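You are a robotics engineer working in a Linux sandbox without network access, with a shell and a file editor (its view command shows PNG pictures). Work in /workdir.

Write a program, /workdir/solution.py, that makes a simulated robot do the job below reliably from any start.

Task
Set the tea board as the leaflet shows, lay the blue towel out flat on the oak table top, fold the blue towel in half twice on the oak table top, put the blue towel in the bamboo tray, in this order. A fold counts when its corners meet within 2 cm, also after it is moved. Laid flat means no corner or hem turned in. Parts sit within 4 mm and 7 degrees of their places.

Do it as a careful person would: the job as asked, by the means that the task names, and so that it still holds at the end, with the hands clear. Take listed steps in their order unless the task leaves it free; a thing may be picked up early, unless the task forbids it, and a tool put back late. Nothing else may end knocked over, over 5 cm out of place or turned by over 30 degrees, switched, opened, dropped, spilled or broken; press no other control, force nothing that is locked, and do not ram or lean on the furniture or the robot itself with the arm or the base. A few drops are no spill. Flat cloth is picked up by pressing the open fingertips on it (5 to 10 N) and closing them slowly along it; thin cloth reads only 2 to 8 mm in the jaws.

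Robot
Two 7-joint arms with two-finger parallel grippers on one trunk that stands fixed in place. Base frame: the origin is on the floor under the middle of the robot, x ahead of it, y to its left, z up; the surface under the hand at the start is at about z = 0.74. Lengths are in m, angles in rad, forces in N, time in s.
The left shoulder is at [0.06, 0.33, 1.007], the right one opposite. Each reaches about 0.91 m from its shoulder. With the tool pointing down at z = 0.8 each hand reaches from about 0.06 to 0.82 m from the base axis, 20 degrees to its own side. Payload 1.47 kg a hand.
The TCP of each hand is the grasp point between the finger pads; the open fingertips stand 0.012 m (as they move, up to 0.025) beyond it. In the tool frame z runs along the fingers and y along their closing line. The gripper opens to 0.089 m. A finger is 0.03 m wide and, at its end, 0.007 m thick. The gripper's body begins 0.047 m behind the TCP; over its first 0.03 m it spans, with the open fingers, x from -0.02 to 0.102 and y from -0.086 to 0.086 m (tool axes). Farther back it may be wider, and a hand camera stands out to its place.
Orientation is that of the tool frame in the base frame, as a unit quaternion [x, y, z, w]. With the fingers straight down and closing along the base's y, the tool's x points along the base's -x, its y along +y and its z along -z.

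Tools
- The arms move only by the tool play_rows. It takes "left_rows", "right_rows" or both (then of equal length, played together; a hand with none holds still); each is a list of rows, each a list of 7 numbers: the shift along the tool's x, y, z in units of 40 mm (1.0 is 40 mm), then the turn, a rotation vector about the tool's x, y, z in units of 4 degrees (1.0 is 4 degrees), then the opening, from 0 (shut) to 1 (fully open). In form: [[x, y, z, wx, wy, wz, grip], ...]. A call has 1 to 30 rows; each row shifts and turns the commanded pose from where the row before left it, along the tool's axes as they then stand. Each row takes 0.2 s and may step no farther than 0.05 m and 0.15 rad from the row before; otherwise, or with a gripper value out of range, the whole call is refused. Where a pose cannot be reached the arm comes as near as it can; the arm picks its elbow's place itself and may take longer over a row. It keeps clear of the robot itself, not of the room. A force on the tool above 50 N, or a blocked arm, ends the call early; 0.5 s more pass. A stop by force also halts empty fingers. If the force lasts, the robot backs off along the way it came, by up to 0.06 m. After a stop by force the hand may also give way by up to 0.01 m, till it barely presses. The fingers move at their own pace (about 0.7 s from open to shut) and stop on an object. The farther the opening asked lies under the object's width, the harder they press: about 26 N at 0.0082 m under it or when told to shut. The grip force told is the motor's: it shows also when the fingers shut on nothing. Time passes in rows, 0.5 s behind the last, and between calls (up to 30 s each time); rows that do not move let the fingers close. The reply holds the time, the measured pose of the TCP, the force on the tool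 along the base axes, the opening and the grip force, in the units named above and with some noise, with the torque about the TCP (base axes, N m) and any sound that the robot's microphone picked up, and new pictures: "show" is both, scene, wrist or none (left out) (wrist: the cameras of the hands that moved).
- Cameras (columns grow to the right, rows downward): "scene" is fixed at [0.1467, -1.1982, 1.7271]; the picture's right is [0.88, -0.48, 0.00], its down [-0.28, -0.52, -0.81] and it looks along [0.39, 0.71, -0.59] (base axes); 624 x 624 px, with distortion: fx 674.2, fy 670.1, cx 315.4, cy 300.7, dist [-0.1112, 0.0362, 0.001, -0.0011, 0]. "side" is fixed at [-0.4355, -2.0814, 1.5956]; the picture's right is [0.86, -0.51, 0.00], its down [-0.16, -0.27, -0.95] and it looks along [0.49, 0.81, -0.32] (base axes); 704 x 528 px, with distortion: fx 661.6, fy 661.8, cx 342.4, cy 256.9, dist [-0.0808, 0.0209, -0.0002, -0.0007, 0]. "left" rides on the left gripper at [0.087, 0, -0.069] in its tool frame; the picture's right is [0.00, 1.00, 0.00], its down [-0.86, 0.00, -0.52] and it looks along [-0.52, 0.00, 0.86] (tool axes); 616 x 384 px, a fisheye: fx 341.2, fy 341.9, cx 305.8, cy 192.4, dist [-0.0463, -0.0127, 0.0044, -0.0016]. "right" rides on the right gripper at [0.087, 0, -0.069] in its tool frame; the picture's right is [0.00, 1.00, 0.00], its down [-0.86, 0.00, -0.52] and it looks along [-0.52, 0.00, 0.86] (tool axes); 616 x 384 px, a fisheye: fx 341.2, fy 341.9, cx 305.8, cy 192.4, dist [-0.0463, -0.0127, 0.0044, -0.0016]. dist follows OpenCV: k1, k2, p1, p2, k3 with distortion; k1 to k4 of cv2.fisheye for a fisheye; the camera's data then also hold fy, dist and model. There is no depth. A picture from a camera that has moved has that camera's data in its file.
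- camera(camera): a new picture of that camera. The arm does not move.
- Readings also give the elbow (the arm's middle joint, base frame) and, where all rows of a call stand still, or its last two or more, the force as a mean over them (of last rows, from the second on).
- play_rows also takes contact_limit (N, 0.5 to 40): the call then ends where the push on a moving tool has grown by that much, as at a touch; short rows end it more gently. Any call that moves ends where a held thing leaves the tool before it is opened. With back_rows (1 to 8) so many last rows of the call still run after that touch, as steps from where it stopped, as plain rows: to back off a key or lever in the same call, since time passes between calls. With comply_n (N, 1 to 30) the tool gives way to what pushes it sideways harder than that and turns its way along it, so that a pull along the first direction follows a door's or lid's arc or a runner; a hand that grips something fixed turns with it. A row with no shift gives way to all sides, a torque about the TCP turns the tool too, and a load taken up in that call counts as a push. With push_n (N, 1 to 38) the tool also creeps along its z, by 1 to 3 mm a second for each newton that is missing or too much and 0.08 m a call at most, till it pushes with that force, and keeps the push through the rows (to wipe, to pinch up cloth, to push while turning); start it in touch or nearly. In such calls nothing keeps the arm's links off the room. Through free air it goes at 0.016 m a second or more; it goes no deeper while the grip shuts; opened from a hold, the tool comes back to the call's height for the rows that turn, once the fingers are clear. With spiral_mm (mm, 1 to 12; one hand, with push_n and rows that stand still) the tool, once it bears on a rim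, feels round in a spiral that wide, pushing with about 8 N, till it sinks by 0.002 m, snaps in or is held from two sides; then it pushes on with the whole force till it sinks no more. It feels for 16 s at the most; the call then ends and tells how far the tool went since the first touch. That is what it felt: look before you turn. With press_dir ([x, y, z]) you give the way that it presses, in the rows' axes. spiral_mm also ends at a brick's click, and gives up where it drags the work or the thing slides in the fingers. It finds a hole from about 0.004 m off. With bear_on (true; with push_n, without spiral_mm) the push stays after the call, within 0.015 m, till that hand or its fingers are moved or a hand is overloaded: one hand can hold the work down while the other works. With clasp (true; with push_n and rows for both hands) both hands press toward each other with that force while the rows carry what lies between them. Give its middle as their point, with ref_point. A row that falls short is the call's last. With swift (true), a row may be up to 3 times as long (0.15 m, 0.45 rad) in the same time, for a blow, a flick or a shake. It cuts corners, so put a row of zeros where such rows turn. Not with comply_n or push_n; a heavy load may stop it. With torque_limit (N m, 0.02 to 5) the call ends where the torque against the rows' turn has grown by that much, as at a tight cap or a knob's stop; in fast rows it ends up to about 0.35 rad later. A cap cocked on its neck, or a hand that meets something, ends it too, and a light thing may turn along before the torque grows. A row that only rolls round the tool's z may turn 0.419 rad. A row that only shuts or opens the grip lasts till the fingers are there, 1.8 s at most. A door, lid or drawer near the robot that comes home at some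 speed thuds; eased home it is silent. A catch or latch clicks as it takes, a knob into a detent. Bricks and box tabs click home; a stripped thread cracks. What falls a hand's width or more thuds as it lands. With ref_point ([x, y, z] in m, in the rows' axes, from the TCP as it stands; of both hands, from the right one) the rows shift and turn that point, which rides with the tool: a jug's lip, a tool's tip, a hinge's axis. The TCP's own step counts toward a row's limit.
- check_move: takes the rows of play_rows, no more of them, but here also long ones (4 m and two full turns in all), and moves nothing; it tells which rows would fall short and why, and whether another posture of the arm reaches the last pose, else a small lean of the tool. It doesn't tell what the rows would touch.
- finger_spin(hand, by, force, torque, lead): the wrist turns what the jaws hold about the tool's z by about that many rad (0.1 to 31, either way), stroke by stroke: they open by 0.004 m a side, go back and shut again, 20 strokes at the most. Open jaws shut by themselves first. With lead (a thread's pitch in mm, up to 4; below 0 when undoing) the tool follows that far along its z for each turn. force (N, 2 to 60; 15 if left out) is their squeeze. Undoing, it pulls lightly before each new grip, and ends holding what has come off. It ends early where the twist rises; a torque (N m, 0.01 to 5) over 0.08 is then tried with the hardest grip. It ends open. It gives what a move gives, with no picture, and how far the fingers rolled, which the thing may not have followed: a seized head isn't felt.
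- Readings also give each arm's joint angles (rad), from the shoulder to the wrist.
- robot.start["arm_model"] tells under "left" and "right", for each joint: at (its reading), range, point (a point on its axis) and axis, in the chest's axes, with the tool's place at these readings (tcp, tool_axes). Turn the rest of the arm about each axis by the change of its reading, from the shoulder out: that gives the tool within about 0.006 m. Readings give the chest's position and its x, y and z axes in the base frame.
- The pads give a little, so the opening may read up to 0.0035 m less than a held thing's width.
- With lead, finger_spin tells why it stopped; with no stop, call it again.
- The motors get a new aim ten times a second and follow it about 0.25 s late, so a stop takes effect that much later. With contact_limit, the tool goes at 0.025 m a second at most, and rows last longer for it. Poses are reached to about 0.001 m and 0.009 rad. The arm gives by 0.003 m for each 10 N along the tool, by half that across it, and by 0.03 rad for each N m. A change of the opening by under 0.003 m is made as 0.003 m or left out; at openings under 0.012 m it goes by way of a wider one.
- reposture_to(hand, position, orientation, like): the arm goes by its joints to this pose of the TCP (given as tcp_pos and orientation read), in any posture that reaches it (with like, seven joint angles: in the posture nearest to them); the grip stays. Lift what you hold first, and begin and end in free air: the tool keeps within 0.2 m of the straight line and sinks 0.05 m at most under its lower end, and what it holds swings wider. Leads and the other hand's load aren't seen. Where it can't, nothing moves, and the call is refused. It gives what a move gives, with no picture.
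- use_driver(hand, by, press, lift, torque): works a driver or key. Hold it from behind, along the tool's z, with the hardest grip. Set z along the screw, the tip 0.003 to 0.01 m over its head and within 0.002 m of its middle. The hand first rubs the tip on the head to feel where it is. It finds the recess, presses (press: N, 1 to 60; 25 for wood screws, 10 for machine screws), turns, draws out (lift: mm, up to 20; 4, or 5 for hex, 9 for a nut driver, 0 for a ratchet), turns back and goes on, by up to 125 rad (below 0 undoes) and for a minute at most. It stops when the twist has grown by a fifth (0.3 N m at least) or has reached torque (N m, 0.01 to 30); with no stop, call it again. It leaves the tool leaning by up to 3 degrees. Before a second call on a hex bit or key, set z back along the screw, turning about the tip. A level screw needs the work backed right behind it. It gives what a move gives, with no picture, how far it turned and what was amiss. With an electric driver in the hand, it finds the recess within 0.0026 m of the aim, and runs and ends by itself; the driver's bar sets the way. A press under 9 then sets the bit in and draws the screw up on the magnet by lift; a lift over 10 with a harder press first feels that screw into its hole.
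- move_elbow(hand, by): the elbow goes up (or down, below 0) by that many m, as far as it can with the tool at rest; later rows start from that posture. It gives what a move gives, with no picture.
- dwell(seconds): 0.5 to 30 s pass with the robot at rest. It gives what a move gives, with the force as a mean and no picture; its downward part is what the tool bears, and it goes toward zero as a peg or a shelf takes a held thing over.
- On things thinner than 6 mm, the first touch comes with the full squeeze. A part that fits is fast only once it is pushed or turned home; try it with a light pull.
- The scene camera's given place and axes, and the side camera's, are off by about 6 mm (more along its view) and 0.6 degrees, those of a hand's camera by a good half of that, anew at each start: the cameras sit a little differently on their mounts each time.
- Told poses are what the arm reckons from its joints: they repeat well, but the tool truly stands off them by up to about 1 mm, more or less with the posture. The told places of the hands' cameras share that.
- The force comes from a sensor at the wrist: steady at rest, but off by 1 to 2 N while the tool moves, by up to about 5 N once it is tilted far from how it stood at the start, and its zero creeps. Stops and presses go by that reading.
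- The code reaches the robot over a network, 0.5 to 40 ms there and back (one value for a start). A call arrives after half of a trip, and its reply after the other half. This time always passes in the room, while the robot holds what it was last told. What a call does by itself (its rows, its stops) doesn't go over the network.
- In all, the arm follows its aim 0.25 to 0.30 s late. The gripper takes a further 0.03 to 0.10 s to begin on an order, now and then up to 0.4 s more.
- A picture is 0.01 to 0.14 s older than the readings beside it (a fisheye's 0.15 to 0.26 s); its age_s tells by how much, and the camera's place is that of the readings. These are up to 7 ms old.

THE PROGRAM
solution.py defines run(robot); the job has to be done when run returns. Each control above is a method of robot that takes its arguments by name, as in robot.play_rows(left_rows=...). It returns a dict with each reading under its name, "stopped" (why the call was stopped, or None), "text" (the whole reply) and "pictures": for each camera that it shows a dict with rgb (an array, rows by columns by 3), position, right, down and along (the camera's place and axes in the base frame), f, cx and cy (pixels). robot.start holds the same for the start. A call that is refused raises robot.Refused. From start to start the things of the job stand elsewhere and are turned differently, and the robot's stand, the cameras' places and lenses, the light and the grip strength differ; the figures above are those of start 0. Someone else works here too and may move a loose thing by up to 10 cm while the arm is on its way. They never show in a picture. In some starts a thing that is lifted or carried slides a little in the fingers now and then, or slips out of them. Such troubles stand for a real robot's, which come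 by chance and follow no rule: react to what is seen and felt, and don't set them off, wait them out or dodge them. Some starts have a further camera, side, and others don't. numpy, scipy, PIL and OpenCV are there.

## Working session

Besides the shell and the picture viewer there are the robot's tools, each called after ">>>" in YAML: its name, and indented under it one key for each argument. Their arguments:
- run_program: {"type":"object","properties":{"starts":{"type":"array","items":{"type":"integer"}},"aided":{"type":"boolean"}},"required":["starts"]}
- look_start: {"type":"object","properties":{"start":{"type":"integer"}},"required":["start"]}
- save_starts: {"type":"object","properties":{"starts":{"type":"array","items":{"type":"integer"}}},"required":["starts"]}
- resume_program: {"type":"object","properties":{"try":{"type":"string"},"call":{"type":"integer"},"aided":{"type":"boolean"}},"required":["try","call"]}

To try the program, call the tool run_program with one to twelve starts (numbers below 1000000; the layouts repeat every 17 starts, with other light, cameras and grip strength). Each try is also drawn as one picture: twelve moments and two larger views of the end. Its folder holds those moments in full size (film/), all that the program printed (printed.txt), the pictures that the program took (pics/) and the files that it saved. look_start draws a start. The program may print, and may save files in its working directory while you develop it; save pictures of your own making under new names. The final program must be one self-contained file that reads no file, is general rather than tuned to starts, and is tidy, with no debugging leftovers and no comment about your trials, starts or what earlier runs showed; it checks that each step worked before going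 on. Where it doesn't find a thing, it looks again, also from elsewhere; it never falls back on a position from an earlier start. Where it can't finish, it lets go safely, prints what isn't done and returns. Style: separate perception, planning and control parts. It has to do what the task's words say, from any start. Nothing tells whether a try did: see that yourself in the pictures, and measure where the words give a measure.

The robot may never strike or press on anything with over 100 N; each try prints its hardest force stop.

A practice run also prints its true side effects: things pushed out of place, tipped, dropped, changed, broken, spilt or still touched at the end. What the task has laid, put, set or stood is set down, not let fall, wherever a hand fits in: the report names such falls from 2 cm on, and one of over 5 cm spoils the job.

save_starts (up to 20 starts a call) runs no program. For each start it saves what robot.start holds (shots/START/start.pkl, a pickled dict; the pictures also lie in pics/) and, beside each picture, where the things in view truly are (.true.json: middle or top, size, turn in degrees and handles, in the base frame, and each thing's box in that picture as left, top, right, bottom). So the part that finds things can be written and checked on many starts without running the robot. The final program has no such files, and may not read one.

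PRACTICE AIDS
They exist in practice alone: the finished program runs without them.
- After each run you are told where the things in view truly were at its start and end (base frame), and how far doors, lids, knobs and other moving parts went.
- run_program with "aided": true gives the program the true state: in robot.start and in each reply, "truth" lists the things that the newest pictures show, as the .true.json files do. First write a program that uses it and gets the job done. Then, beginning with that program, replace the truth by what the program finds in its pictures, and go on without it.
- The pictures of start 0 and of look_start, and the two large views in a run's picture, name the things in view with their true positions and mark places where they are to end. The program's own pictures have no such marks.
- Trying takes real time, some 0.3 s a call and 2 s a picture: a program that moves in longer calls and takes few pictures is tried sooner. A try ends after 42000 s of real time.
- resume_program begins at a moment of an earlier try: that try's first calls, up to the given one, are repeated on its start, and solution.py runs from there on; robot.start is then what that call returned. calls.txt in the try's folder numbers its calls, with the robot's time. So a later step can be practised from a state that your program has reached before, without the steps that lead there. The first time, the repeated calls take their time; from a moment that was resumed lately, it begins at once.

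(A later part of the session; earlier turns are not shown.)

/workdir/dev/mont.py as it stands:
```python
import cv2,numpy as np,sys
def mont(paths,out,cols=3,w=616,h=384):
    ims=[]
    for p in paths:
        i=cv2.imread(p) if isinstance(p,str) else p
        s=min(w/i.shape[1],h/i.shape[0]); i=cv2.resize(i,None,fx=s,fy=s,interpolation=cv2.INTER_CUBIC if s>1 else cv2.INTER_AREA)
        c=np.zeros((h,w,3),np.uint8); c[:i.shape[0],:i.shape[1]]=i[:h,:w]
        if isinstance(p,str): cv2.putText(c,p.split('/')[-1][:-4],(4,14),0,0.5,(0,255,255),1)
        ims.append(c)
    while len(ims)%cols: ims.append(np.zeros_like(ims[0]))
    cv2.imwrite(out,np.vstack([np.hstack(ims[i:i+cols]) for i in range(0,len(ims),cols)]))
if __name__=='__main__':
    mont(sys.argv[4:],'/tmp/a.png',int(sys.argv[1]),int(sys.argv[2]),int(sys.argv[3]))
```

```bash
cd /workdir; cat parts/70_tea.py; cat dev/mock.py dev/lib.py
```

```text
# ---------------------------------------------------------------- the job: the tea set

class TeaSet:
    """As the leaflet shows: the teapot in the big ring, with its spout to the left when seen
    from it toward the cups; then the infuser in it, the lid on that, and a cup in each small ring."""

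    HAND = "right"
    LOOKOUTS = ((0.41, 0.02), (0.41, -0.36), (0.3, -0.2), (0.33, 0.1), (0.48, -0.52), (0.55, -0.15))
    FOOT_OVER_BOARD = {POT: 0.0, INFUSER: 0.028, LID: 0.059, CUP: 0.0}
    SEATED = 0.0025         # a part that stops higher than this over its seat has landed on an edge
    TRIES = 6

    def __init__(self, station):
        self.station, self.arms = station, station.arms
        self.board = None
        self.loose, self.placed = [], []
        self.towel = np.zeros((0, 3))

    def run(self):
        for hand in SHOULDER:
            self.arms.reposture(hand, self.station.home(hand))
        self.survey(self.calibrate())
        for kind in (POT, INFUSER, LID):
            self.set_part(kind, POT_SEAT)
        for seat in sorted(CUP_SEATS, key=lambda seat: -self.board.point(seat)[0]):
            self.set_part(CUP, seat)

    # -- finding things

    def lookout(self, index):
        place = at(self.LOOKOUTS[index], self.station.z)
        pose = looking_at(place, 0.43, allowed_yaw(self.HAND, place, 0.0), 0.42)
        return self.station.look_from(self.HAND, pose, MAX_OPENING)

    def find_board(self):
        views = []
        for index in range(len(self.LOOKOUTS)):
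            views.append(self.lookout(index))
            found = [find_board(view, self.station.z, MAP_LOW, MAP_HIGH) for view in views[-2:] if index > 0]
            if any(found):
                self.board = max(filter(None, found), key=lambda board: board.quality)
                return views
        raise Unfinished("the tea board was not found")

    def calibrate(self):
        """Looks at the board from all round, to learn how the camera sits on the hand.
        Returns the views from the lookouts."""
        for _ in range(3):
            far = self.find_board()
            middle = self.board.point((0, 0))
            stands = ((allowed_yaw(self.HAND, middle, 0.0), 0.27, 0.0), (-1.57, 0.24, 0.3), (-3.14, 0.3, 0.6), (-4.6, 0.24, 0.1))
            near = [self.station.look_from(self.HAND, looking_at(middle, distance, yaw, tilt), ceiling=0.12)
                    for yaw, distance, tilt in stands]
            mount, board = calibrate(near + far[-2:], self.board)
            if all(fit_board([view], board).quality > 0.55 for view in near):
                self.station.mounts[self.HAND], self.board = mount, board
                for view in far:
                    view.remount(mount)
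                return far
        raise Unfinished("the tea board could not be measured")

    def survey(self, views=()):
        """Finds the loose parts afresh, from more places as long as some are missing."""
        views, self.loose = list(views), []
        for index in range(len(self.LOOKOUTS)):
            if index >= len(views):
                views.append(self.lookout(index))
                self.follow_board(views[index])
            self.station.table.add(views[index], self.station.z)
            self.station.table.add_under(board_points(self.board))
            self.note_parts(views[index])
            if index > 0 and not any(self.missing(kind) for kind in self.FOOT_OVER_BOARD):
                break
        self.towel = towel_points(views, self.station.z)
        self.station.table.add_under(np.vstack([self.towel] + [body_points(thing) for thing in self.loose]))
        for pot in (thing for thing in self.loose if thing.kind is POT):
            pot.spout, _ = find_spout(views, pot.foot)

    def missing(self, kind, among=None):
        among = self.loose + self.placed if among is None else among
        return (4 if kind is CUP else 1) - sum(thing.kind is kind for thing in among)

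    def note_parts(self, view):
        """Adds what the view shows to the loose parts; of two at one place, the clearer is kept."""
        surface = ndimage.binary_dilation(self.station.table.surface(), np.ones((9, 9)))
        things = list(self.loose)
        for kind in (kind for kind in self.FOOT_OVER_BOARD if self.missing(kind, self.placed)):
            for thing in find_parts(view, kind, self.station.z, MAP_LOW, MAP_HIGH, 6):
                if self.over_board(thing.foot):
                    top = view.slide_to(thing.foot + kind.height * UP, self.station.z + BOARD_TOP + kind.height)
                    thing = fit_part(view, kind, top - kind.height * UP)
                if surface[map_cells(thing.foot)]:
                    thing.quality += 0.3 * (kind is POT) - 0.3 * norm(thing.foot[:2] - view.place[:2])
                    things.append(thing)
        self.loose = []
        for thing in sorted(things, key=lambda thing: -thing.quality):
            apart = all(norm((thing.foot - other.foot)[:2]) > 0.6 * (thing.kind.radius + other.kind.radius)
                        for other in self.loose + self.placed)
            if apart and self.missing(thing.kind):
                self.loose.append(thing)

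    def over_board(self, place):
        return bool(np.all(abs(turned(place[:2] - self.board.middle[:2], -self.board.yaw)) < BOARD_SIZE / 2))

    def free_rings(self, but=None):
        """The rings that nothing hides, leaving out the one at the place but."""
        hidden = [thing.foot for thing in self.placed] + ([] if but is None else [but])
        return [ring for ring in RINGS if all(norm((self.board.point(ring[0]) - h)[:2]) > 0.02 for h in hidden)]

    def follow_board(self, view, but=None):
        """Measures the board anew, and tells if it has been moved; what stands on it has gone along."""
        rings = self.free_rings(but)
        here = fit_board([view], self.board, rings)
        found = here if here.quality > 0.45 else find_board(view, self.station.z, MAP_LOW, MAP_HIGH, rings)
        if found is None or (found is not here and found.quality < here.quality + 0.2):
            return False
        found.yaw = self.board.yaw + wrap(found.yaw - self.board.yaw, math.pi)
        shift = max(norm(found.point(seat) - self.board.point(seat)) for seat, _, _ in RINGS)
        print("   board", round(shift * 1000, 1), round(found.quality, 2))
        if norm(view.place - found.middle) > 0.3 and shift < 0.012:
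            return False
        for thing in self.placed:
            local = turned(thing.foot[:2] - self.board.middle[:2], -self.board.yaw)
            thing.foot = at(found.point(local), thing.foot[2])
            thing.spout += found.yaw - self.board.yaw
        self.board = found
        return shift > 0.005

    def clutter(self, but=None):
        things = [body_points(thing) for thing in self.loose + self.placed if thing is not but]
        return np.vstack(things + [board_points(self.board), self.towel, self.station.table.backdrop(self.station.z)])

    def seat_of(self, kind, local):
        if kind in (INFUSER, LID):
            return at(self.placed[-1].foot, self.board.point(local)[2] + self.FOOT_OVER_BOARD[kind])
        return self.board.point(local)

    def hover(self, thing, yaw):
        back = 0.04 * heading(yaw) if thing.kind is POT else np.zeros(2)
        pose = Pose(thing.foot + at(-back, thing.kind.height + 0.06), yaw)
        return self.station.look_from(self.HAND, pose, approach_opening(thing.kind), ceiling=0.15)

    def refind(self, thing, view, least=0.45):
        """Measures a part anew, if it is still near where it was."""
        found = fit_part(view, thing.kind, thing.foot)
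        if found.quality < least:
            near = find_parts(view, thing.kind, thing.foot[2], thing.foot[:2] - 0.12, thing.foot[:2] + 0.12)
            others = [other for other in self.loose + self.placed if other is not thing and other.kind is thing.kind]
            near = [t for t in near if all(norm((t.foot - other.foot)[:2]) > 0.025 for other in others)]
            found = min(near, key=lambda t: norm(t.foot - thing.foot), default=None)
        thing.quality = found.quality if found else 0.0
        if found:
            thing.foot = found.foot
        return found is not None

    def measure_pot(self, pot):
        """Tells the spout from the handle, from the side."""
        for _ in range(3):
            low, high = yaw_range(self.HAND, pot.foot)
            yaws = [yaw for yaw in wrap(pot.spout) + math.pi * np.arange(-2.5, 2) if low <= yaw <= high]
            yaw = min(yaws, key=lambda yaw: abs(yaw - self.arms.pose(self.HAND).yaw))
            view = self.station.look_from(self.HAND, looking_at(pot.foot + 0.04 * UP, 0.22, yaw, -0.15), ceiling=0.15)
            if not self.refind(pot, view):
                return False
            pot.spout, margin = find_spout([view], pot.foot)
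            if margin > 0.08 and abs(wrap(pot.spout - yaw - math.pi / 2, math.pi)) < 0.7:
                return True
        return False

    # -- moving them

    def set_part(self, kind, local):
        for _ in range(self.TRIES):
            things = [thing for thing in self.loose if thing.kind is kind]
            if things:
                thing = min(things, key=lambda thing: norm(thing.foot - self.board.point(local)))
                if self.take_and_set(thing, local):
                    self.loose.remove(thing)
                    self.placed.append(thing)
                    return
                if thing.quality > 0:
                    continue
            self.survey()
        raise Unfinished(f"the {kind.name} is not in its place")

    def take_and_set(self, thing, local):
        """One try. If it fails, thing.quality tells whether the thing's place is still known."""
        kind = thing.kind
        if kind is POT and not self.measure_pot(thing):
            return False
        take, put = plan_grip(self.HAND, thing, self.seat_of(kind, local), self.board.yaw + math.pi / 2,
                              self.clutter(but=thing), self.arms.pose(self.HAND).yaw)
        before = thing.foot
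        if not self.refind(thing, self.hover(thing, take)) or norm(thing.foot - before) > 0.012:
            return False
        if not self.grip(thing, take):
            return False
        origin, gap = thing.foot, self.deliver(thing, local, put)
        if gap is None and self.holds(kind) and self.carry(thing, origin, take):
            self.lower(holding(kind, origin, take))
        self.let_go(kind)
        thing.quality = 0.0
        return gap is not None and self.is_seated(thing, local, sure=gap < self.SEATED)

    def grip(self, thing, yaw):
        kind = thing.kind
        pose = holding(kind, thing.foot, yaw)
        over = pose.shifted(UP * (kind.height - kind.grip_height + 0.004))
        if self.arms.go(self.HAND, over.at_height(self.arms.pose(self.HAND).p[2]), over, rest=1, speed=0.15):
            self.arms.go(self.HAND, pose, speed=0.025, contact_limit=7)
        if norm(self.arms.pose(self.HAND).p - pose.p) < 0.004:
            self.arms.jaws({self.HAND: max(0.0, kind.grip_width - 0.012)})
            if self.holds(kind):
                return True
        self.let_go(kind)
        return False

    def holds(self, kind):
        return abs(self.arms.opening(self.HAND) - kind.grip_width + 0.001) < 0.005

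    def deliver(self, thing, local, yaw):
        """Carries a held part to its seat, also if that has moved, and lowers it there.
        Returns how far above the seat it stopped, or None."""
        kind, start = thing.kind, self.arms.pose(self.HAND)
        spout_offset, in_hand = thing.spout - start.yaw, start.p[2] - thing.foot[2]
        for _ in range(3):
            if kind is POT:
                yaw += wrap(self.board.yaw + math.pi / 2 - spout_offset - yaw)
            if not self.carry(thing, self.seat_of(kind, local), yaw):
                return None
            if self.follow_board(self.station.view(self.HAND), but=thing.foot):
                continue
            thing.foot, thing.spout = self.seat_of(kind, local), yaw + spout_offset
            fingers_on_pot = 0.008 if kind is INFUSER else 0.0
            gap = self.feel_into_seat(Pose(thing.foot + (in_hand + fingers_on_pot) * UP, yaw))
            return gap if self.holds(kind) else None
        return None

    def carry(self, thing, seat, yaw):
        """Brings a held part to just over a seat; False if it did not get there."""
        kind, start = thing.kind, self.arms.pose(self.HAND)
        clutter, in_hand = self.clutter(but=thing), holding(kind, np.zeros(3), yaw).p
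        radius = 0.08 if kind is POT else max(kind.radius, kind.grip_width / 2 + 0.013) + 0.007
        end = seat + (0.052 if kind is INFUSER else 0.024) * UP
        way = plan_carry(start.p - in_hand, end, radius, clutter, self.station.table.surface())
        lengths = np.cumsum([1e-6] + [norm((b - a)[:2]) + 1e-6 for a, b in zip(way, way[1:])])
        poses = [holding(kind, foot, start.yaw + share * (yaw - start.yaw))
                 for foot, share in zip(way, (lengths - lengths[0]) / (lengths[-1] - lengths[0]))]
        poses = keep_clear(poses, kind.grip_width, clutter) + [holding(kind, end, yaw)]
        arrived = self.arms.go(self.HAND, *poses, speed=0.16, rest=2)
        thing.foot = self.arms.pose(self.HAND).p - in_hand
        return arrived and self.holds(kind)

    def lower(self, goal, over=0.0):
        """Lowers the hand until its load touches; returns how far above the goal that was."""
        here = self.arms.pose(self.HAND)
        over = goal.at_height(max(here.p[2], goal.p[2] + over))
        self.arms.go(self.HAND, here.at_height(over.p[2]), over, rest=1, speed=0.05)
        self.arms.go(self.HAND, goal.shifted(-0.005 * UP), speed=0.015, contact_limit=3)
        print("   lower: ended", np.round((self.arms.pose(self.HAND).p - goal.p) * 1000, 1))
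        return self.arms.pose(self.HAND).p[2] - goal.p[2]

    def feel_into_seat(self, goal):
        """Lowers a part; if it lands on an edge, tries a little to each side."""
        tries = [(self.lower(goal), goal)]
        for side in spokes(4):
            if tries[-1][0] < self.SEATED:
                break
            beside = goal.shifted(at(0.0016 * side, 0.0))
            tries.append((self.lower(beside, tries[-1][0] + 0.002), beside))
        gap, best = min(tries, key=lambda tried: tried[0])
        return gap if best is tries[-1][1] else self.lower(best, tries[-1][0] + 0.002)

    def let_go(self, kind):
        self.arms.jaws({self.HAND: approach_opening(kind)})
        here = self.arms.pose(self.HAND)
        self.arms.go(self.HAND, here.shifted(UP * (kind.height - kind.grip_height + 0.01)), speed=0.1)

    def is_seated(self, thing, local, sure):
        """Looks at a part that was set down; unless it was felt to sit, the picture has to be clear."""
        view = self.hover(thing, self.arms.pose(self.HAND).yaw)
        self.follow_board(view, but=thing.foot)
        seat = self.seat_of(thing.kind, local)
        if not self.refind(thing, view, 0.25 if sure else 0.45):
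            return False
        print("   seated:", thing.kind.name, np.round((thing.foot - seat) * 1000, 1), round(thing.quality, 2))
        miss = norm((thing.foot - seat)[:2])
        return miss < 0.004 if sure else miss < 0.002 and thing.quality > 0.8

"""Kinematic stand-in for the robot with a drawn table; catches Python errors. usage: mock.py START [state]"""
import sys, os, pickle, json, shutil, numpy as np, cv2
from scipy.spatial.transform import Rotation
S = int(sys.argv[1]); d = f'/tmp/mock_start{S}'; shutil.rmtree(d, ignore_errors=True); os.makedirs(d + '/pics'); os.chdir(d)
G = {}; exec(compile(open('/workdir/solution.py').read(), 'solution.py', 'exec'), G)
sys.path.insert(0, '/workdir/dev')
import glob
truth = []
for f in glob.glob(f'/workdir/shots/{S}/pics/*.true.json'):
    for t in json.load(open(f))['things']:
        if not any(o['name'] == t['name'] and o.get('centre') == t.get('centre') for o in truth): truth.append(t)
tw = [t for t in truth if t['name'] == 'blue towel'][0]; cx, cy, _ = [t for t in truth if t['name'] == 'oak table top'][0]['top']
SHAPES = [[(0, .18), (-.1, -.05), (0, -.18), (.03, 0)], [(0, .18), (-.1, -.05), (0, -.18), (.1, -.05)], [(-.146, .146), (-.146, -.146), (.146, -.146), (.146, .146)]]
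class R:
    class Refused(Exception): pass
    def __init__(s):
        s.start = pickle.load(open(f'/workdir/shots/{S}/start.pkl', 'rb')); s.start['truth'] = truth; s.r = dict(s.start); s.n = 0; s.stage = -1; s.shut = False; s.next()
        s.r['stopped'] = None; s.r['text'] = ''
    def next(s):
        s.stage += 1; m = np.array([cx - .15, cy + .09])
        sq = np.array(SHAPES[2])
        if os.environ.get("STAGE") and s.stage == 0: s.stage = int(os.environ["STAGE"])
        if s.stage == 0: s.poly = m + np.array([(0, .12), (-.08, 0.04), (-.06, -.03), (0, -.08), (.06, -.03), (.08, .04)]); C = [m, m, m, s.poly[0]]
        elif s.stage == 1: s.poly = m + np.array([(0.0, .18), (-.1, -.08), (0, -.18), (.1, -.08)]) @ np.array([[.8, -.6], [.6, .8]]); C = [m, s.poly[2], m, s.poly[0]]
        elif s.stage == 2: s.poly = m + sq * [0.7, 1]; C = [s.poly[0], s.poly[1], m, m]
        elif s.stage == 3: s.poly = m + sq; C = s.poly
        elif s.stage == 4: s.poly = m + sq * [.5, 1] + [.02, 0]; C = m + sq[[0, 1, 1, 0]]
        else: s.poly = m + sq * .5 + [0, .04]; C = m + sq[[0] * 4]
        tw['own_corners'] = [[*p, 0.741] for p in np.array(C).tolist()]; tw['lies_open'] = 1.0 if s.stage == 3 else 0.5
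    def play_rows(s, left_rows=None, right_rows=None, **k):
        s.r = dict(s.r)
        assert not (left_rows and right_rows) or len(left_rows) == len(right_rows)
        was = s.shut
        for h, rows in (('left', left_rows), ('right', right_rows)):
            if not rows: continue
            assert 1 <= len(rows) <= 30
            p = np.array(s.r[h + '_tcp_pos']); M = Rotation.from_quat(s.r[h + '_orientation'])
            for r in rows:
                assert np.linalg.norm(r[:3]) * .04 <= .0501 and np.radians(np.linalg.norm(r[3:6]) * 4) <= .1501 and 0 <= r[6] <= 1, r
                p = p + M.apply(np.array(r[:3]) * .04); M = M * Rotation.from_rotvec(np.radians(np.array(r[3:6]) * 4))
                assert p[2] > 0.755, p
            s.r[h + '_tcp_pos'] = np.round(p, 4).tolist(); s.r[h + '_orientation'] = M.as_quat().tolist(); s.r[h + '_opening'] = max(0.002, rows[-1][6] * .089); s.r[h + '_elbow'] = (G['SHOULDER'][h] + [0, 0, .3]).tolist()
            s.shut = rows[-1][6] == 0 and (s.shut or 'push_n' in k)
            st = G['arm_stretch'](h, G['Pose'].from_axes(p, M.as_matrix(), 0))
            if st > 0.64: print('STRETCH', h, p, st)
        if was and not s.shut: s.next()
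        s.r['time'] += 0.5 + 0.2 * len(left_rows or right_rows)
        return s.r
    def reposture_to(s, hand, position, orientation, like=None):
        s.r = dict(s.r); s.r[hand + '_tcp_pos'] = position; s.r[hand + '_orientation'] = orientation; return s.r
    def move_elbow(s, **k): return s.r
    def dwell(s, **k): return s.r
    def check_move(s, **k): return {'text': 'every row is in reach'}
    def camera(s, camera):
        pic = dict(s.start['pictures'][camera]); pic['rgb'] = np.full((384, 616, 3), (180, 140, 90), np.uint8)
        v = G['View'](pic, G['Pose'].from_axes(s.r[camera + '_tcp_pos'], Rotation.from_quat(s.r[camera + '_orientation']).as_matrix(), 0), 0.089, np.zeros(6))
        pts = np.vstack([np.linspace(a, b, 20) for a, b in zip(s.poly, np.roll(s.poly, -1, 0))])
        cv2.fillPoly(pic['rgb'], [np.round(v.project(G['at'](pts, .742))).astype(np.int32)], (50, 75, 130))
        s.n += 1; cv2.imwrite('pics/%03d_%s.png' % (s.n, camera), pic['rgb'][..., ::-1])
        return {'pictures': {camera: pic}, 'truth': truth}
def mock_tea(tea):
    b = [t for t in truth if t['name'] == 'tea board'][0]
    tea.board = B = G['Board'](G['at'](b['centre'][:2], 0.74), np.radians(b['yaw']))
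    tea.placed = [G['Thing'](G['POT'], B.point(G['POT_SEAT']), 1, B.yaw + np.pi / 2)] + [G['Thing'](G['CUP'], B.point(c)) for c in G['CUP_SEATS']]
    M = G['MAP_GRID']; tea.station.table.top = (abs(M[..., 0] - cx) < .32) & (abs(M[..., 1] - cy) < .505)
    T = tea.station.table; T.add = lambda *a: None; T.top &= ~((M[..., 0] > cx + .12) & (M[..., 1] < cy)); T.seen[:] = True; T.oak, T.other = T.top * 1.0, ~T.top * 1.0
G['MOCK_TEA'] = mock_tea
G['find_tray'] = lambda *a: G['Tray'](np.array([cx - .185, cy + .35]), 0.0, 1.0)
G['fit_tray'] = lambda *a: G['Tray'](np.array([cx - .185, cy + .35]), 0.0, 1.0)
G['run'](R()); print(''.join(l[:170].split('open 0.')[0].split('open 1.')[0].rstrip() + '\n' for l in open('log.txt') if len(sys.argv) < 3 or l.startswith(('Trace', '  File', 'FOLD', 'STOW')) or 'Error' in l or (' hang' in l and 'lay' in l)))
import glob, json, pickle, sys
for f in sorted(glob.glob('/workdir/parts/*.py')): exec(compile(open(f).read(), f, 'exec'))
def pic_of(path):
    d = json.load(open(path + '.json')); d['rgb'] = cv2.imread(path + '.png')[..., ::-1].copy(); return d
def truth_of(s):
    out = {}
    for f in glob.glob(f'/workdir/shots/{s}/pics/*.true.json'):
        for t in json.load(open(f))['things']:
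            l = out.setdefault(t['name'], [])
            if not any(o.get('centre') == t.get('centre') for o in l): l.append(t)
    return out
sys.path.insert(0, '/workdir/dev')
from mont import mont
NAMES = {'clay teapot': POT, 'tea infuser': INFUSER, 'teapot lid': LID, 'tea cup': CUP}
def load(path, mount=None):
    if path.endswith('.png'): path = path[:-4]
    m = json.load(open(path + '.meta'))
    pic = pic_of(path)
    if m.get('tcp'): pose = Pose.from_axes(m['tcp'], Rotation.from_quat(m['quat']).as_matrix(), 0)
    else:
        R = Rotation.from_matrix(np.array([pic[k] for k in ('right', 'down', 'along')]).T @ CAMERA_AXES).as_matrix()
        pose = Pose.from_axes(np.array(pic['position']) - R @ CAMERA_IN_TOOL, R, 0)
    v = View(pic, pose, m['opening'], np.array(m['mount'] if mount is None else mount)); v.meta = m; v.path = path
    return v
def metas(run):
    for f in sorted(glob.glob(f'/workdir/runs/{run}/pics/*.meta')):
        yield f[:-5], json.load(open(f))
def crop(v, point, radius, marks=(), size=300, text=''):
    px = v.project(point); r = radius / norm(v.place - point) * 345; k = size / 2 / r
    x0, y0 = px[0] - r, px[1] - r
    im = cv2.warpAffine(v.rgb[..., ::-1].astype(np.uint8), np.array([[k, 0, -x0 * k], [0, k, -y0 * k]]), (size, size), flags=cv2.INTER_CUBIC)
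    for pts, c in marks:
        for p in v.project(np.atleast_2d(pts)): cv2.circle(im, (int((p[0] - x0) * k + .5), int((p[1] - y0) * k + .5)), 1, c, -1)
    cv2.putText(im, text, (3, 13), 0, 0.42, (0, 255, 255), 1)
    return im
def true_things(m, name):
    return [t for t in m['truth'] if t['name'] == name]
def true_foot(t): return np.array(t['centre'][:2] + [t['foot_top_z'][0]])
def world_of(run, call):
    d = pickle.load(open(f'/workdir/runs/{run}/state/{call}.pkl', 'rb'))
    tm = TableMap(); tm.top, tm.seen, tm.oak, tm.other = d['top'], d['seen'], d['oak'], d['other']
    board = Board(*d['board']); K = {k.name: k for k in (POT, INFUSER, LID, CUP)}
    things = [Thing(K[n], f, 1.0, s) for n, f, s in d['placed']]; tray = Tray(*d['tray'])
    clutter = np.vstack([body_points(t) for t in things] + [board_points(board), tm.backdrop(.74)])
    f = [f for f, m in metas(run) if m['call'] == call][0]
    return Surroundings(tm, board, tray, clutter, .74), tray, board, Cloth(load(f), .74, d['place']), d
```

```bash
cd /workdir; cat dev/jumps.py; ls runs | tr '\n' ' '; cat dev/snaps.sh dev/ears.py
```

```text
import glob, json, sys, numpy as np
for run in sorted(sum((glob.glob('/workdir/runs/%s_start*' % r) for r in sys.argv[1:]), [])):
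    last = {}; out = []
    for f in sorted(glob.glob(run + '/pics/*.meta'), key=lambda f: int(f.split('/')[-1].split('_')[0])):
        m = json.load(open(f)); T = m.get('truth') or []
        for name in ('tea board', 'clay teapot', 'tea infuser', 'teapot lid', 'tea cup', 'blue towel', 'bamboo tray'):
            P = [np.array(t['centre']) for t in T if t['name'] == name]
            old = last.setdefault(name, [])
            for p in P:
                if old and min(np.linalg.norm(p - o) for o in old) > 0.012 and len(old) >= (4 if 'cup' in name else 1):
                    held = m['opening'] < 0.087 and ('deliver' in m['who'] or 'hover' in m['who']) and np.linalg.norm(p[:2] - m['tcp'][:2]) < 0.03 and p[2] > min(o[2] for o in old[:4]) + 0.005
                    towel_turn = name == 'blue towel' and ('view_of' in m['who'] or 'snap' in m['who'])
                    if not held and not towel_turn and p[2] < min(o[2] for o in old) + 0.006: out.append('%s call %s %s d=%.0f' % (name, m.get('call'), m['who'][-2], 1000 * min(np.linalg.norm(p - o) for o in old)))
                if not old or min(np.linalg.norm(p - o) for o in old) > 0.003: old.append(p)
            if 'cup' not in name and P: last[name] = P[-1:]
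    if out: print(run.split('/')[-1], out[:6])
002_start0 003_start4 004_start0 004_start1 004_start13 005_start1 005_start10 005_start11 005_start14 005_start16 005_start2 005_start3 005_start4 005_start5 005_start6 005_start7 005_start8 006_start0 006_start1 006_start2 006_start3 006_start4 006_start5 006_start6 006_start7 007_start5 008_start0 008_start10 008_start13 008_start2 008_start4 008_start5 008_start8 008_start9 009_start9 010_start4 010_start8 011_start0 011_start11 011_start12 011_start13 011_start2 011_start4 011_start5 011_start8 012_start0 012_start1 012_start11 012_start12 012_start13 012_start14 012_start15 012_start2 012_start4 012_start5 012_start7 012_start8 013_start13 013_start22 013_start30 013_start39 013_start47 013_start5 013_start56 013_start64 013_start73 013_start81 013_start90 013_start98 014_start102 014_start106 014_start113 014_start120 014_start124 014_start128 014_start138 014_start144 014_start149 014_start156 014_start167 014_start168 015_start167 016_start128 017_start167 018_start167 019_start167 020_start167 021_start210 021_start228 021_start248 021_start267 021_start288 021_start304 021_start309 021_start325 021_start353 021_start357 021_start379 021_start399 022_start167 023_start167 024_start167 025_start167 026_start167 027_start167 #!/bin/bash
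# usage: snaps.sh RUNDIR... ; montage of SNAP pictures
cd /workdir; F=""
for r in "$@"; do echo "== $r"; grep -E "VARIANT|FAILED|Error|approach" runs/$r/log.txt; grep SNAP runs/$r/log.txt | sed -E 's/pics\///; s/ +SNAP //; s/0\.([0-9]{3})([],])/\1\2/g' | cut -c1-200; F="$F $(grep SNAP runs/$r/log.txt | awk -v r=$r '{print "runs/"r"/"$3}')"; done
python3 dev/mont.py ${COLS:-4} ${W:-462} ${H:-288} $F
"""per own corner: history of holds (H), hanging length, and deficiency in open states"""
exec(open('/workdir/dev/lib.py').read())
import re
for run in sorted(sum((glob.glob('/workdir/runs/%s_start*' % r) for r in sys.argv[1:]), [])):
    name = run.split('/')[-1]; M = {m['call']: f for f, m in metas(name) if 'view_of' in m['who']}; print('==', name); last = None
    for l in open(run + '/log.txt'):
        C = np.array(eval(l[l.rindex('[['):])) if ']]' in l and 'd01' in l else None
        if l.startswith('FOLD1'): break
        if l.startswith('LOOK'):
            call = int(l.split()[2]); last = C
            if ' open 1 flat' in l or float(l.split('| open ')[1].split()[0]) > 0.93:
                c = Cloth(load(M[call]), .74, C.mean(0))
                if c.frame:
                    d = np.linalg.norm(C[:, None, :2] - c.frame.corners, axis=-1); k = d.argmin(1)
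                    print('   look', call, ' '.join('%2d/z%-2d/g%-2d' % (1000 * d[i, k[i]], 1000 * C[i, 2] - 740, 1000 * c.frame.gaps[k[i]]) for i in range(4)), 'top', l.split('top ')[1][2:5], 'sides', [round(1000 * norm(C[i] - C[(i + 1) % 4])) for i in range(4)])
        elif 'TAKE True' in l or l.startswith('    smooth'):
            P = [np.array(eval(p)) for p in re.findall(r"\((\[.*?\]), -?\d+", l)]
            print(' ', 'TAKE' if 'TAKE' in l else '  smooth', ['c%d@%d' % (np.linalg.norm(last[:, :2] - p, axis=1).argmin(), 1000 * np.linalg.norm(last[:, :2] - p, axis=1).min()) for p in P], re.findall(r"\], (-?\d+)", l)[:1] if 'smooth' in l else '')
        elif ' hang True' in l:
            top = float(l.split('top ')[1].split()[0]); way = heading(math.radians(float(l.split('way ')[1].split()[0]))); ref = C[np.argsort(-C[:, 2])[:2], :2].mean(0)
            print('    hung ', ' '.join('%3d/%+3d' % (1000 * (top - c[2]), 1000 * (c[:2] - ref) @ way) for c in C))
```

```bash
cd /workdir; python3 dev/jumps.py 011 012 013 014 021 2>&1 | cut -c1-420
```

```text
012_start0 ['blue towel call 17 look_from d=56', 'blue towel call 31 look_from d=126']
012_start1 ['blue towel call 30 look_from d=229', 'blue towel call 62 look_from d=78', 'blue towel call 84 look_from d=29']
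012_start11 ['blue towel call 17 look_from d=152', 'blue towel call 31 look_from d=190', 'blue towel call 48 fold d=62', 'blue towel call 59 fold d=75', 'bamboo tray call 64 look_from d=17', 'blue towel call 76 look_from d=159']
012_start12 ['blue towel call 18 look_from d=209', 'blue towel call 79 look_from d=187', 'blue towel call 93 look_from d=196']
012_start14 ['tea cup call 25 look_from d=28', 'blue towel call 37 look_from d=181', 'blue towel call 73 look_from d=17']
012_start15 ['blue towel call 17 look_from d=163', 'blue towel call 31 look_from d=60']
012_start2 ['blue towel call 69 look_from d=378', 'blue towel call 84 look_from d=115', 'blue towel call 98 look_from d=333']
012_start4 ['bamboo tray call 14 look_from d=13', 'blue towel call 35 look_from d=243', 'blue towel call 47 look_from d=59', 'blue towel call 60 look_from d=22']
012_start7 ['bamboo tray call 23 look_from d=13', 'blue towel call 61 look_from d=234', 'blue towel call 75 look_from d=70']
012_start8 ['blue towel call 20 look_from d=283', 'bamboo tray call 35 look_from d=20', 'blue towel call 67 look_from d=575', 'blue towel call 82 look_from d=101']
013_start13 ['blue towel call 20 look_from d=44', 'blue towel call 31 study d=16', 'blue towel call 57 study d=14', 'blue towel call 78 study_corner d=12']
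013_start22 ['blue towel call 39 look_from d=102', 'tea cup call 51 study d=19']
013_start30 ['blue towel call 39 look_from d=62', 'blue towel call 59 study_corner d=12', 'blue towel call 90 study d=14', 'blue towel call 93 study d=16']
013_start39 ['blue towel call 39 look_from d=91', 'blue towel call 98 study d=19']
013_start47 ['bamboo tray call 74 study_corner d=16']
013_start5 ['blue towel call 62 study_corner d=18']
013_start56 ['blue towel call 19 look_from d=78', 'blue towel call 107 study d=15', 'blue towel call 122 study d=14']
013_start64 ['bamboo tray call 45 look_from d=19', 'bamboo tray call 53 study d=17', 'bamboo tray call 61 study_corner d=23', 'bamboo tray call 66 study d=28', 'bamboo tray call 92 study d=20']
013_start81 ['blue towel call 30 look_from d=68', 'blue towel call 44 look_from d=216']
013_start90 ['blue towel call 19 look_from d=75', 'tea cup call 30 study d=16', 'blue towel call 38 study_corner d=17']
013_start98 ['blue towel call 39 look_from d=59', 'blue towel call 64 study d=18', 'blue towel call 80 study d=14', 'blue towel call 90 study d=13']
014_start102 ['clay teapot call 25 look_from d=60', 'clay teapot call 28 look_from d=24', 'clay teapot call 51 look_from d=12', 'tea infuser call 65 look_from d=42', 'teapot lid call 78 look_from d=15']
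014_start106 ['clay teapot call 29 look_from d=14', 'tea infuser call 42 look_from d=44', 'teapot lid call 55 look_from d=16']
014_start113 ['clay teapot call 31 look_from d=13', 'tea infuser call 79 look_from d=45', 'teapot lid call 92 look_from d=17']
014_start120 ['clay teapot call 29 look_from d=12', 'tea infuser call 42 look_from d=45', 'teapot lid call 55 look_from d=17']
014_start124 ['clay teapot call 29 look_from d=14', 'tea infuser call 42 look_from d=43', 'teapot lid call 55 look_from d=16']
014_start128 ['clay teapot call 31 look_from d=12', 'tea infuser call 44 look_from d=42', 'teapot lid call 57 look_from d=16']
014_start138 ['clay teapot call 29 look_from d=14', 'tea infuser call 42 look_from d=44', 'teapot lid call 55 look_from d=17']
014_start144 ['clay teapot call 30 look_from d=15', 'tea infuser call 43 look_from d=44', 'teapot lid call 64 look_from d=16']
014_start149 ['clay teapot call 29 look_from d=14', 'tea infuser call 42 look_from d=44', 'teapot lid call 55 look_from d=17']
014_start156 ['clay teapot call 37 look_from d=12', 'tea infuser call 50 look_from d=43', 'teapot lid call 63 look_from d=15']
014_start167 ['clay teapot call 29 look_from d=14', 'tea infuser call 42 look_from d=44', 'teapot lid call 55 look_from d=16']
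014_start168 ['clay teapot call 29 look_from d=14', 'tea infuser call 42 look_from d=44', 'teapot lid call 52 look_from d=13', 'teapot lid call 67 look_from d=17']
021_start210 ['clay teapot call 31 look_from d=14', 'tea infuser call 33 look_from d=87', 'tea infuser call 48 look_from d=43', 'teapot lid call 61 look_from d=16']
021_start228 ['clay teapot call 30 look_from d=14', 'tea infuser call 43 look_from d=43', 'teapot lid call 56 look_from d=16']
021_start248 ['clay teapot call 18 look_from d=73', 'clay teapot call 33 look_from d=14', 'tea infuser call 46 look_from d=44', 'teapot lid call 59 look_from d=17']
021_start267 ['clay teapot call 29 look_from d=14', 'tea infuser call 42 look_from d=45', 'teapot lid call 55 look_from d=15']
021_start288 ['clay teapot call 29 look_from d=15', 'tea infuser call 42 look_from d=44', 'teapot lid call 55 look_from d=16']
021_start304 ['clay teapot call 29 look_from d=14', 'tea infuser call 42 look_from d=43', 'teapot lid call 55 look_from d=15']
021_start309 ['clay teapot call 29 look_from d=13', 'tea infuser call 42 look_from d=44', 'teapot lid call 55 look_from d=16']
021_start325 ['clay teapot call 29 look_from d=14', 'tea infuser call 42 look_from d=45', 'teapot lid call 55 look_from d=16']
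021_start353 ['clay teapot call 29 look_from d=13', 'tea infuser call 42 look_from d=43', 'teapot lid call 55 look_from d=15']
021_start357 ['clay teapot call 36 look_from d=12', 'tea infuser call 49 look_from d=44', 'teapot lid call 85 look_from d=18']
021_start379 ['tea board call 23 deliver d=149', 'clay teapot call 25 deliver d=151']
021_start399 ['clay teapot call 34 look_from d=13', 'tea infuser call 48 look_from d=44', 'teapot lid call 61 look_from d=17', 'tea cup call 96 look_from d=52']
```

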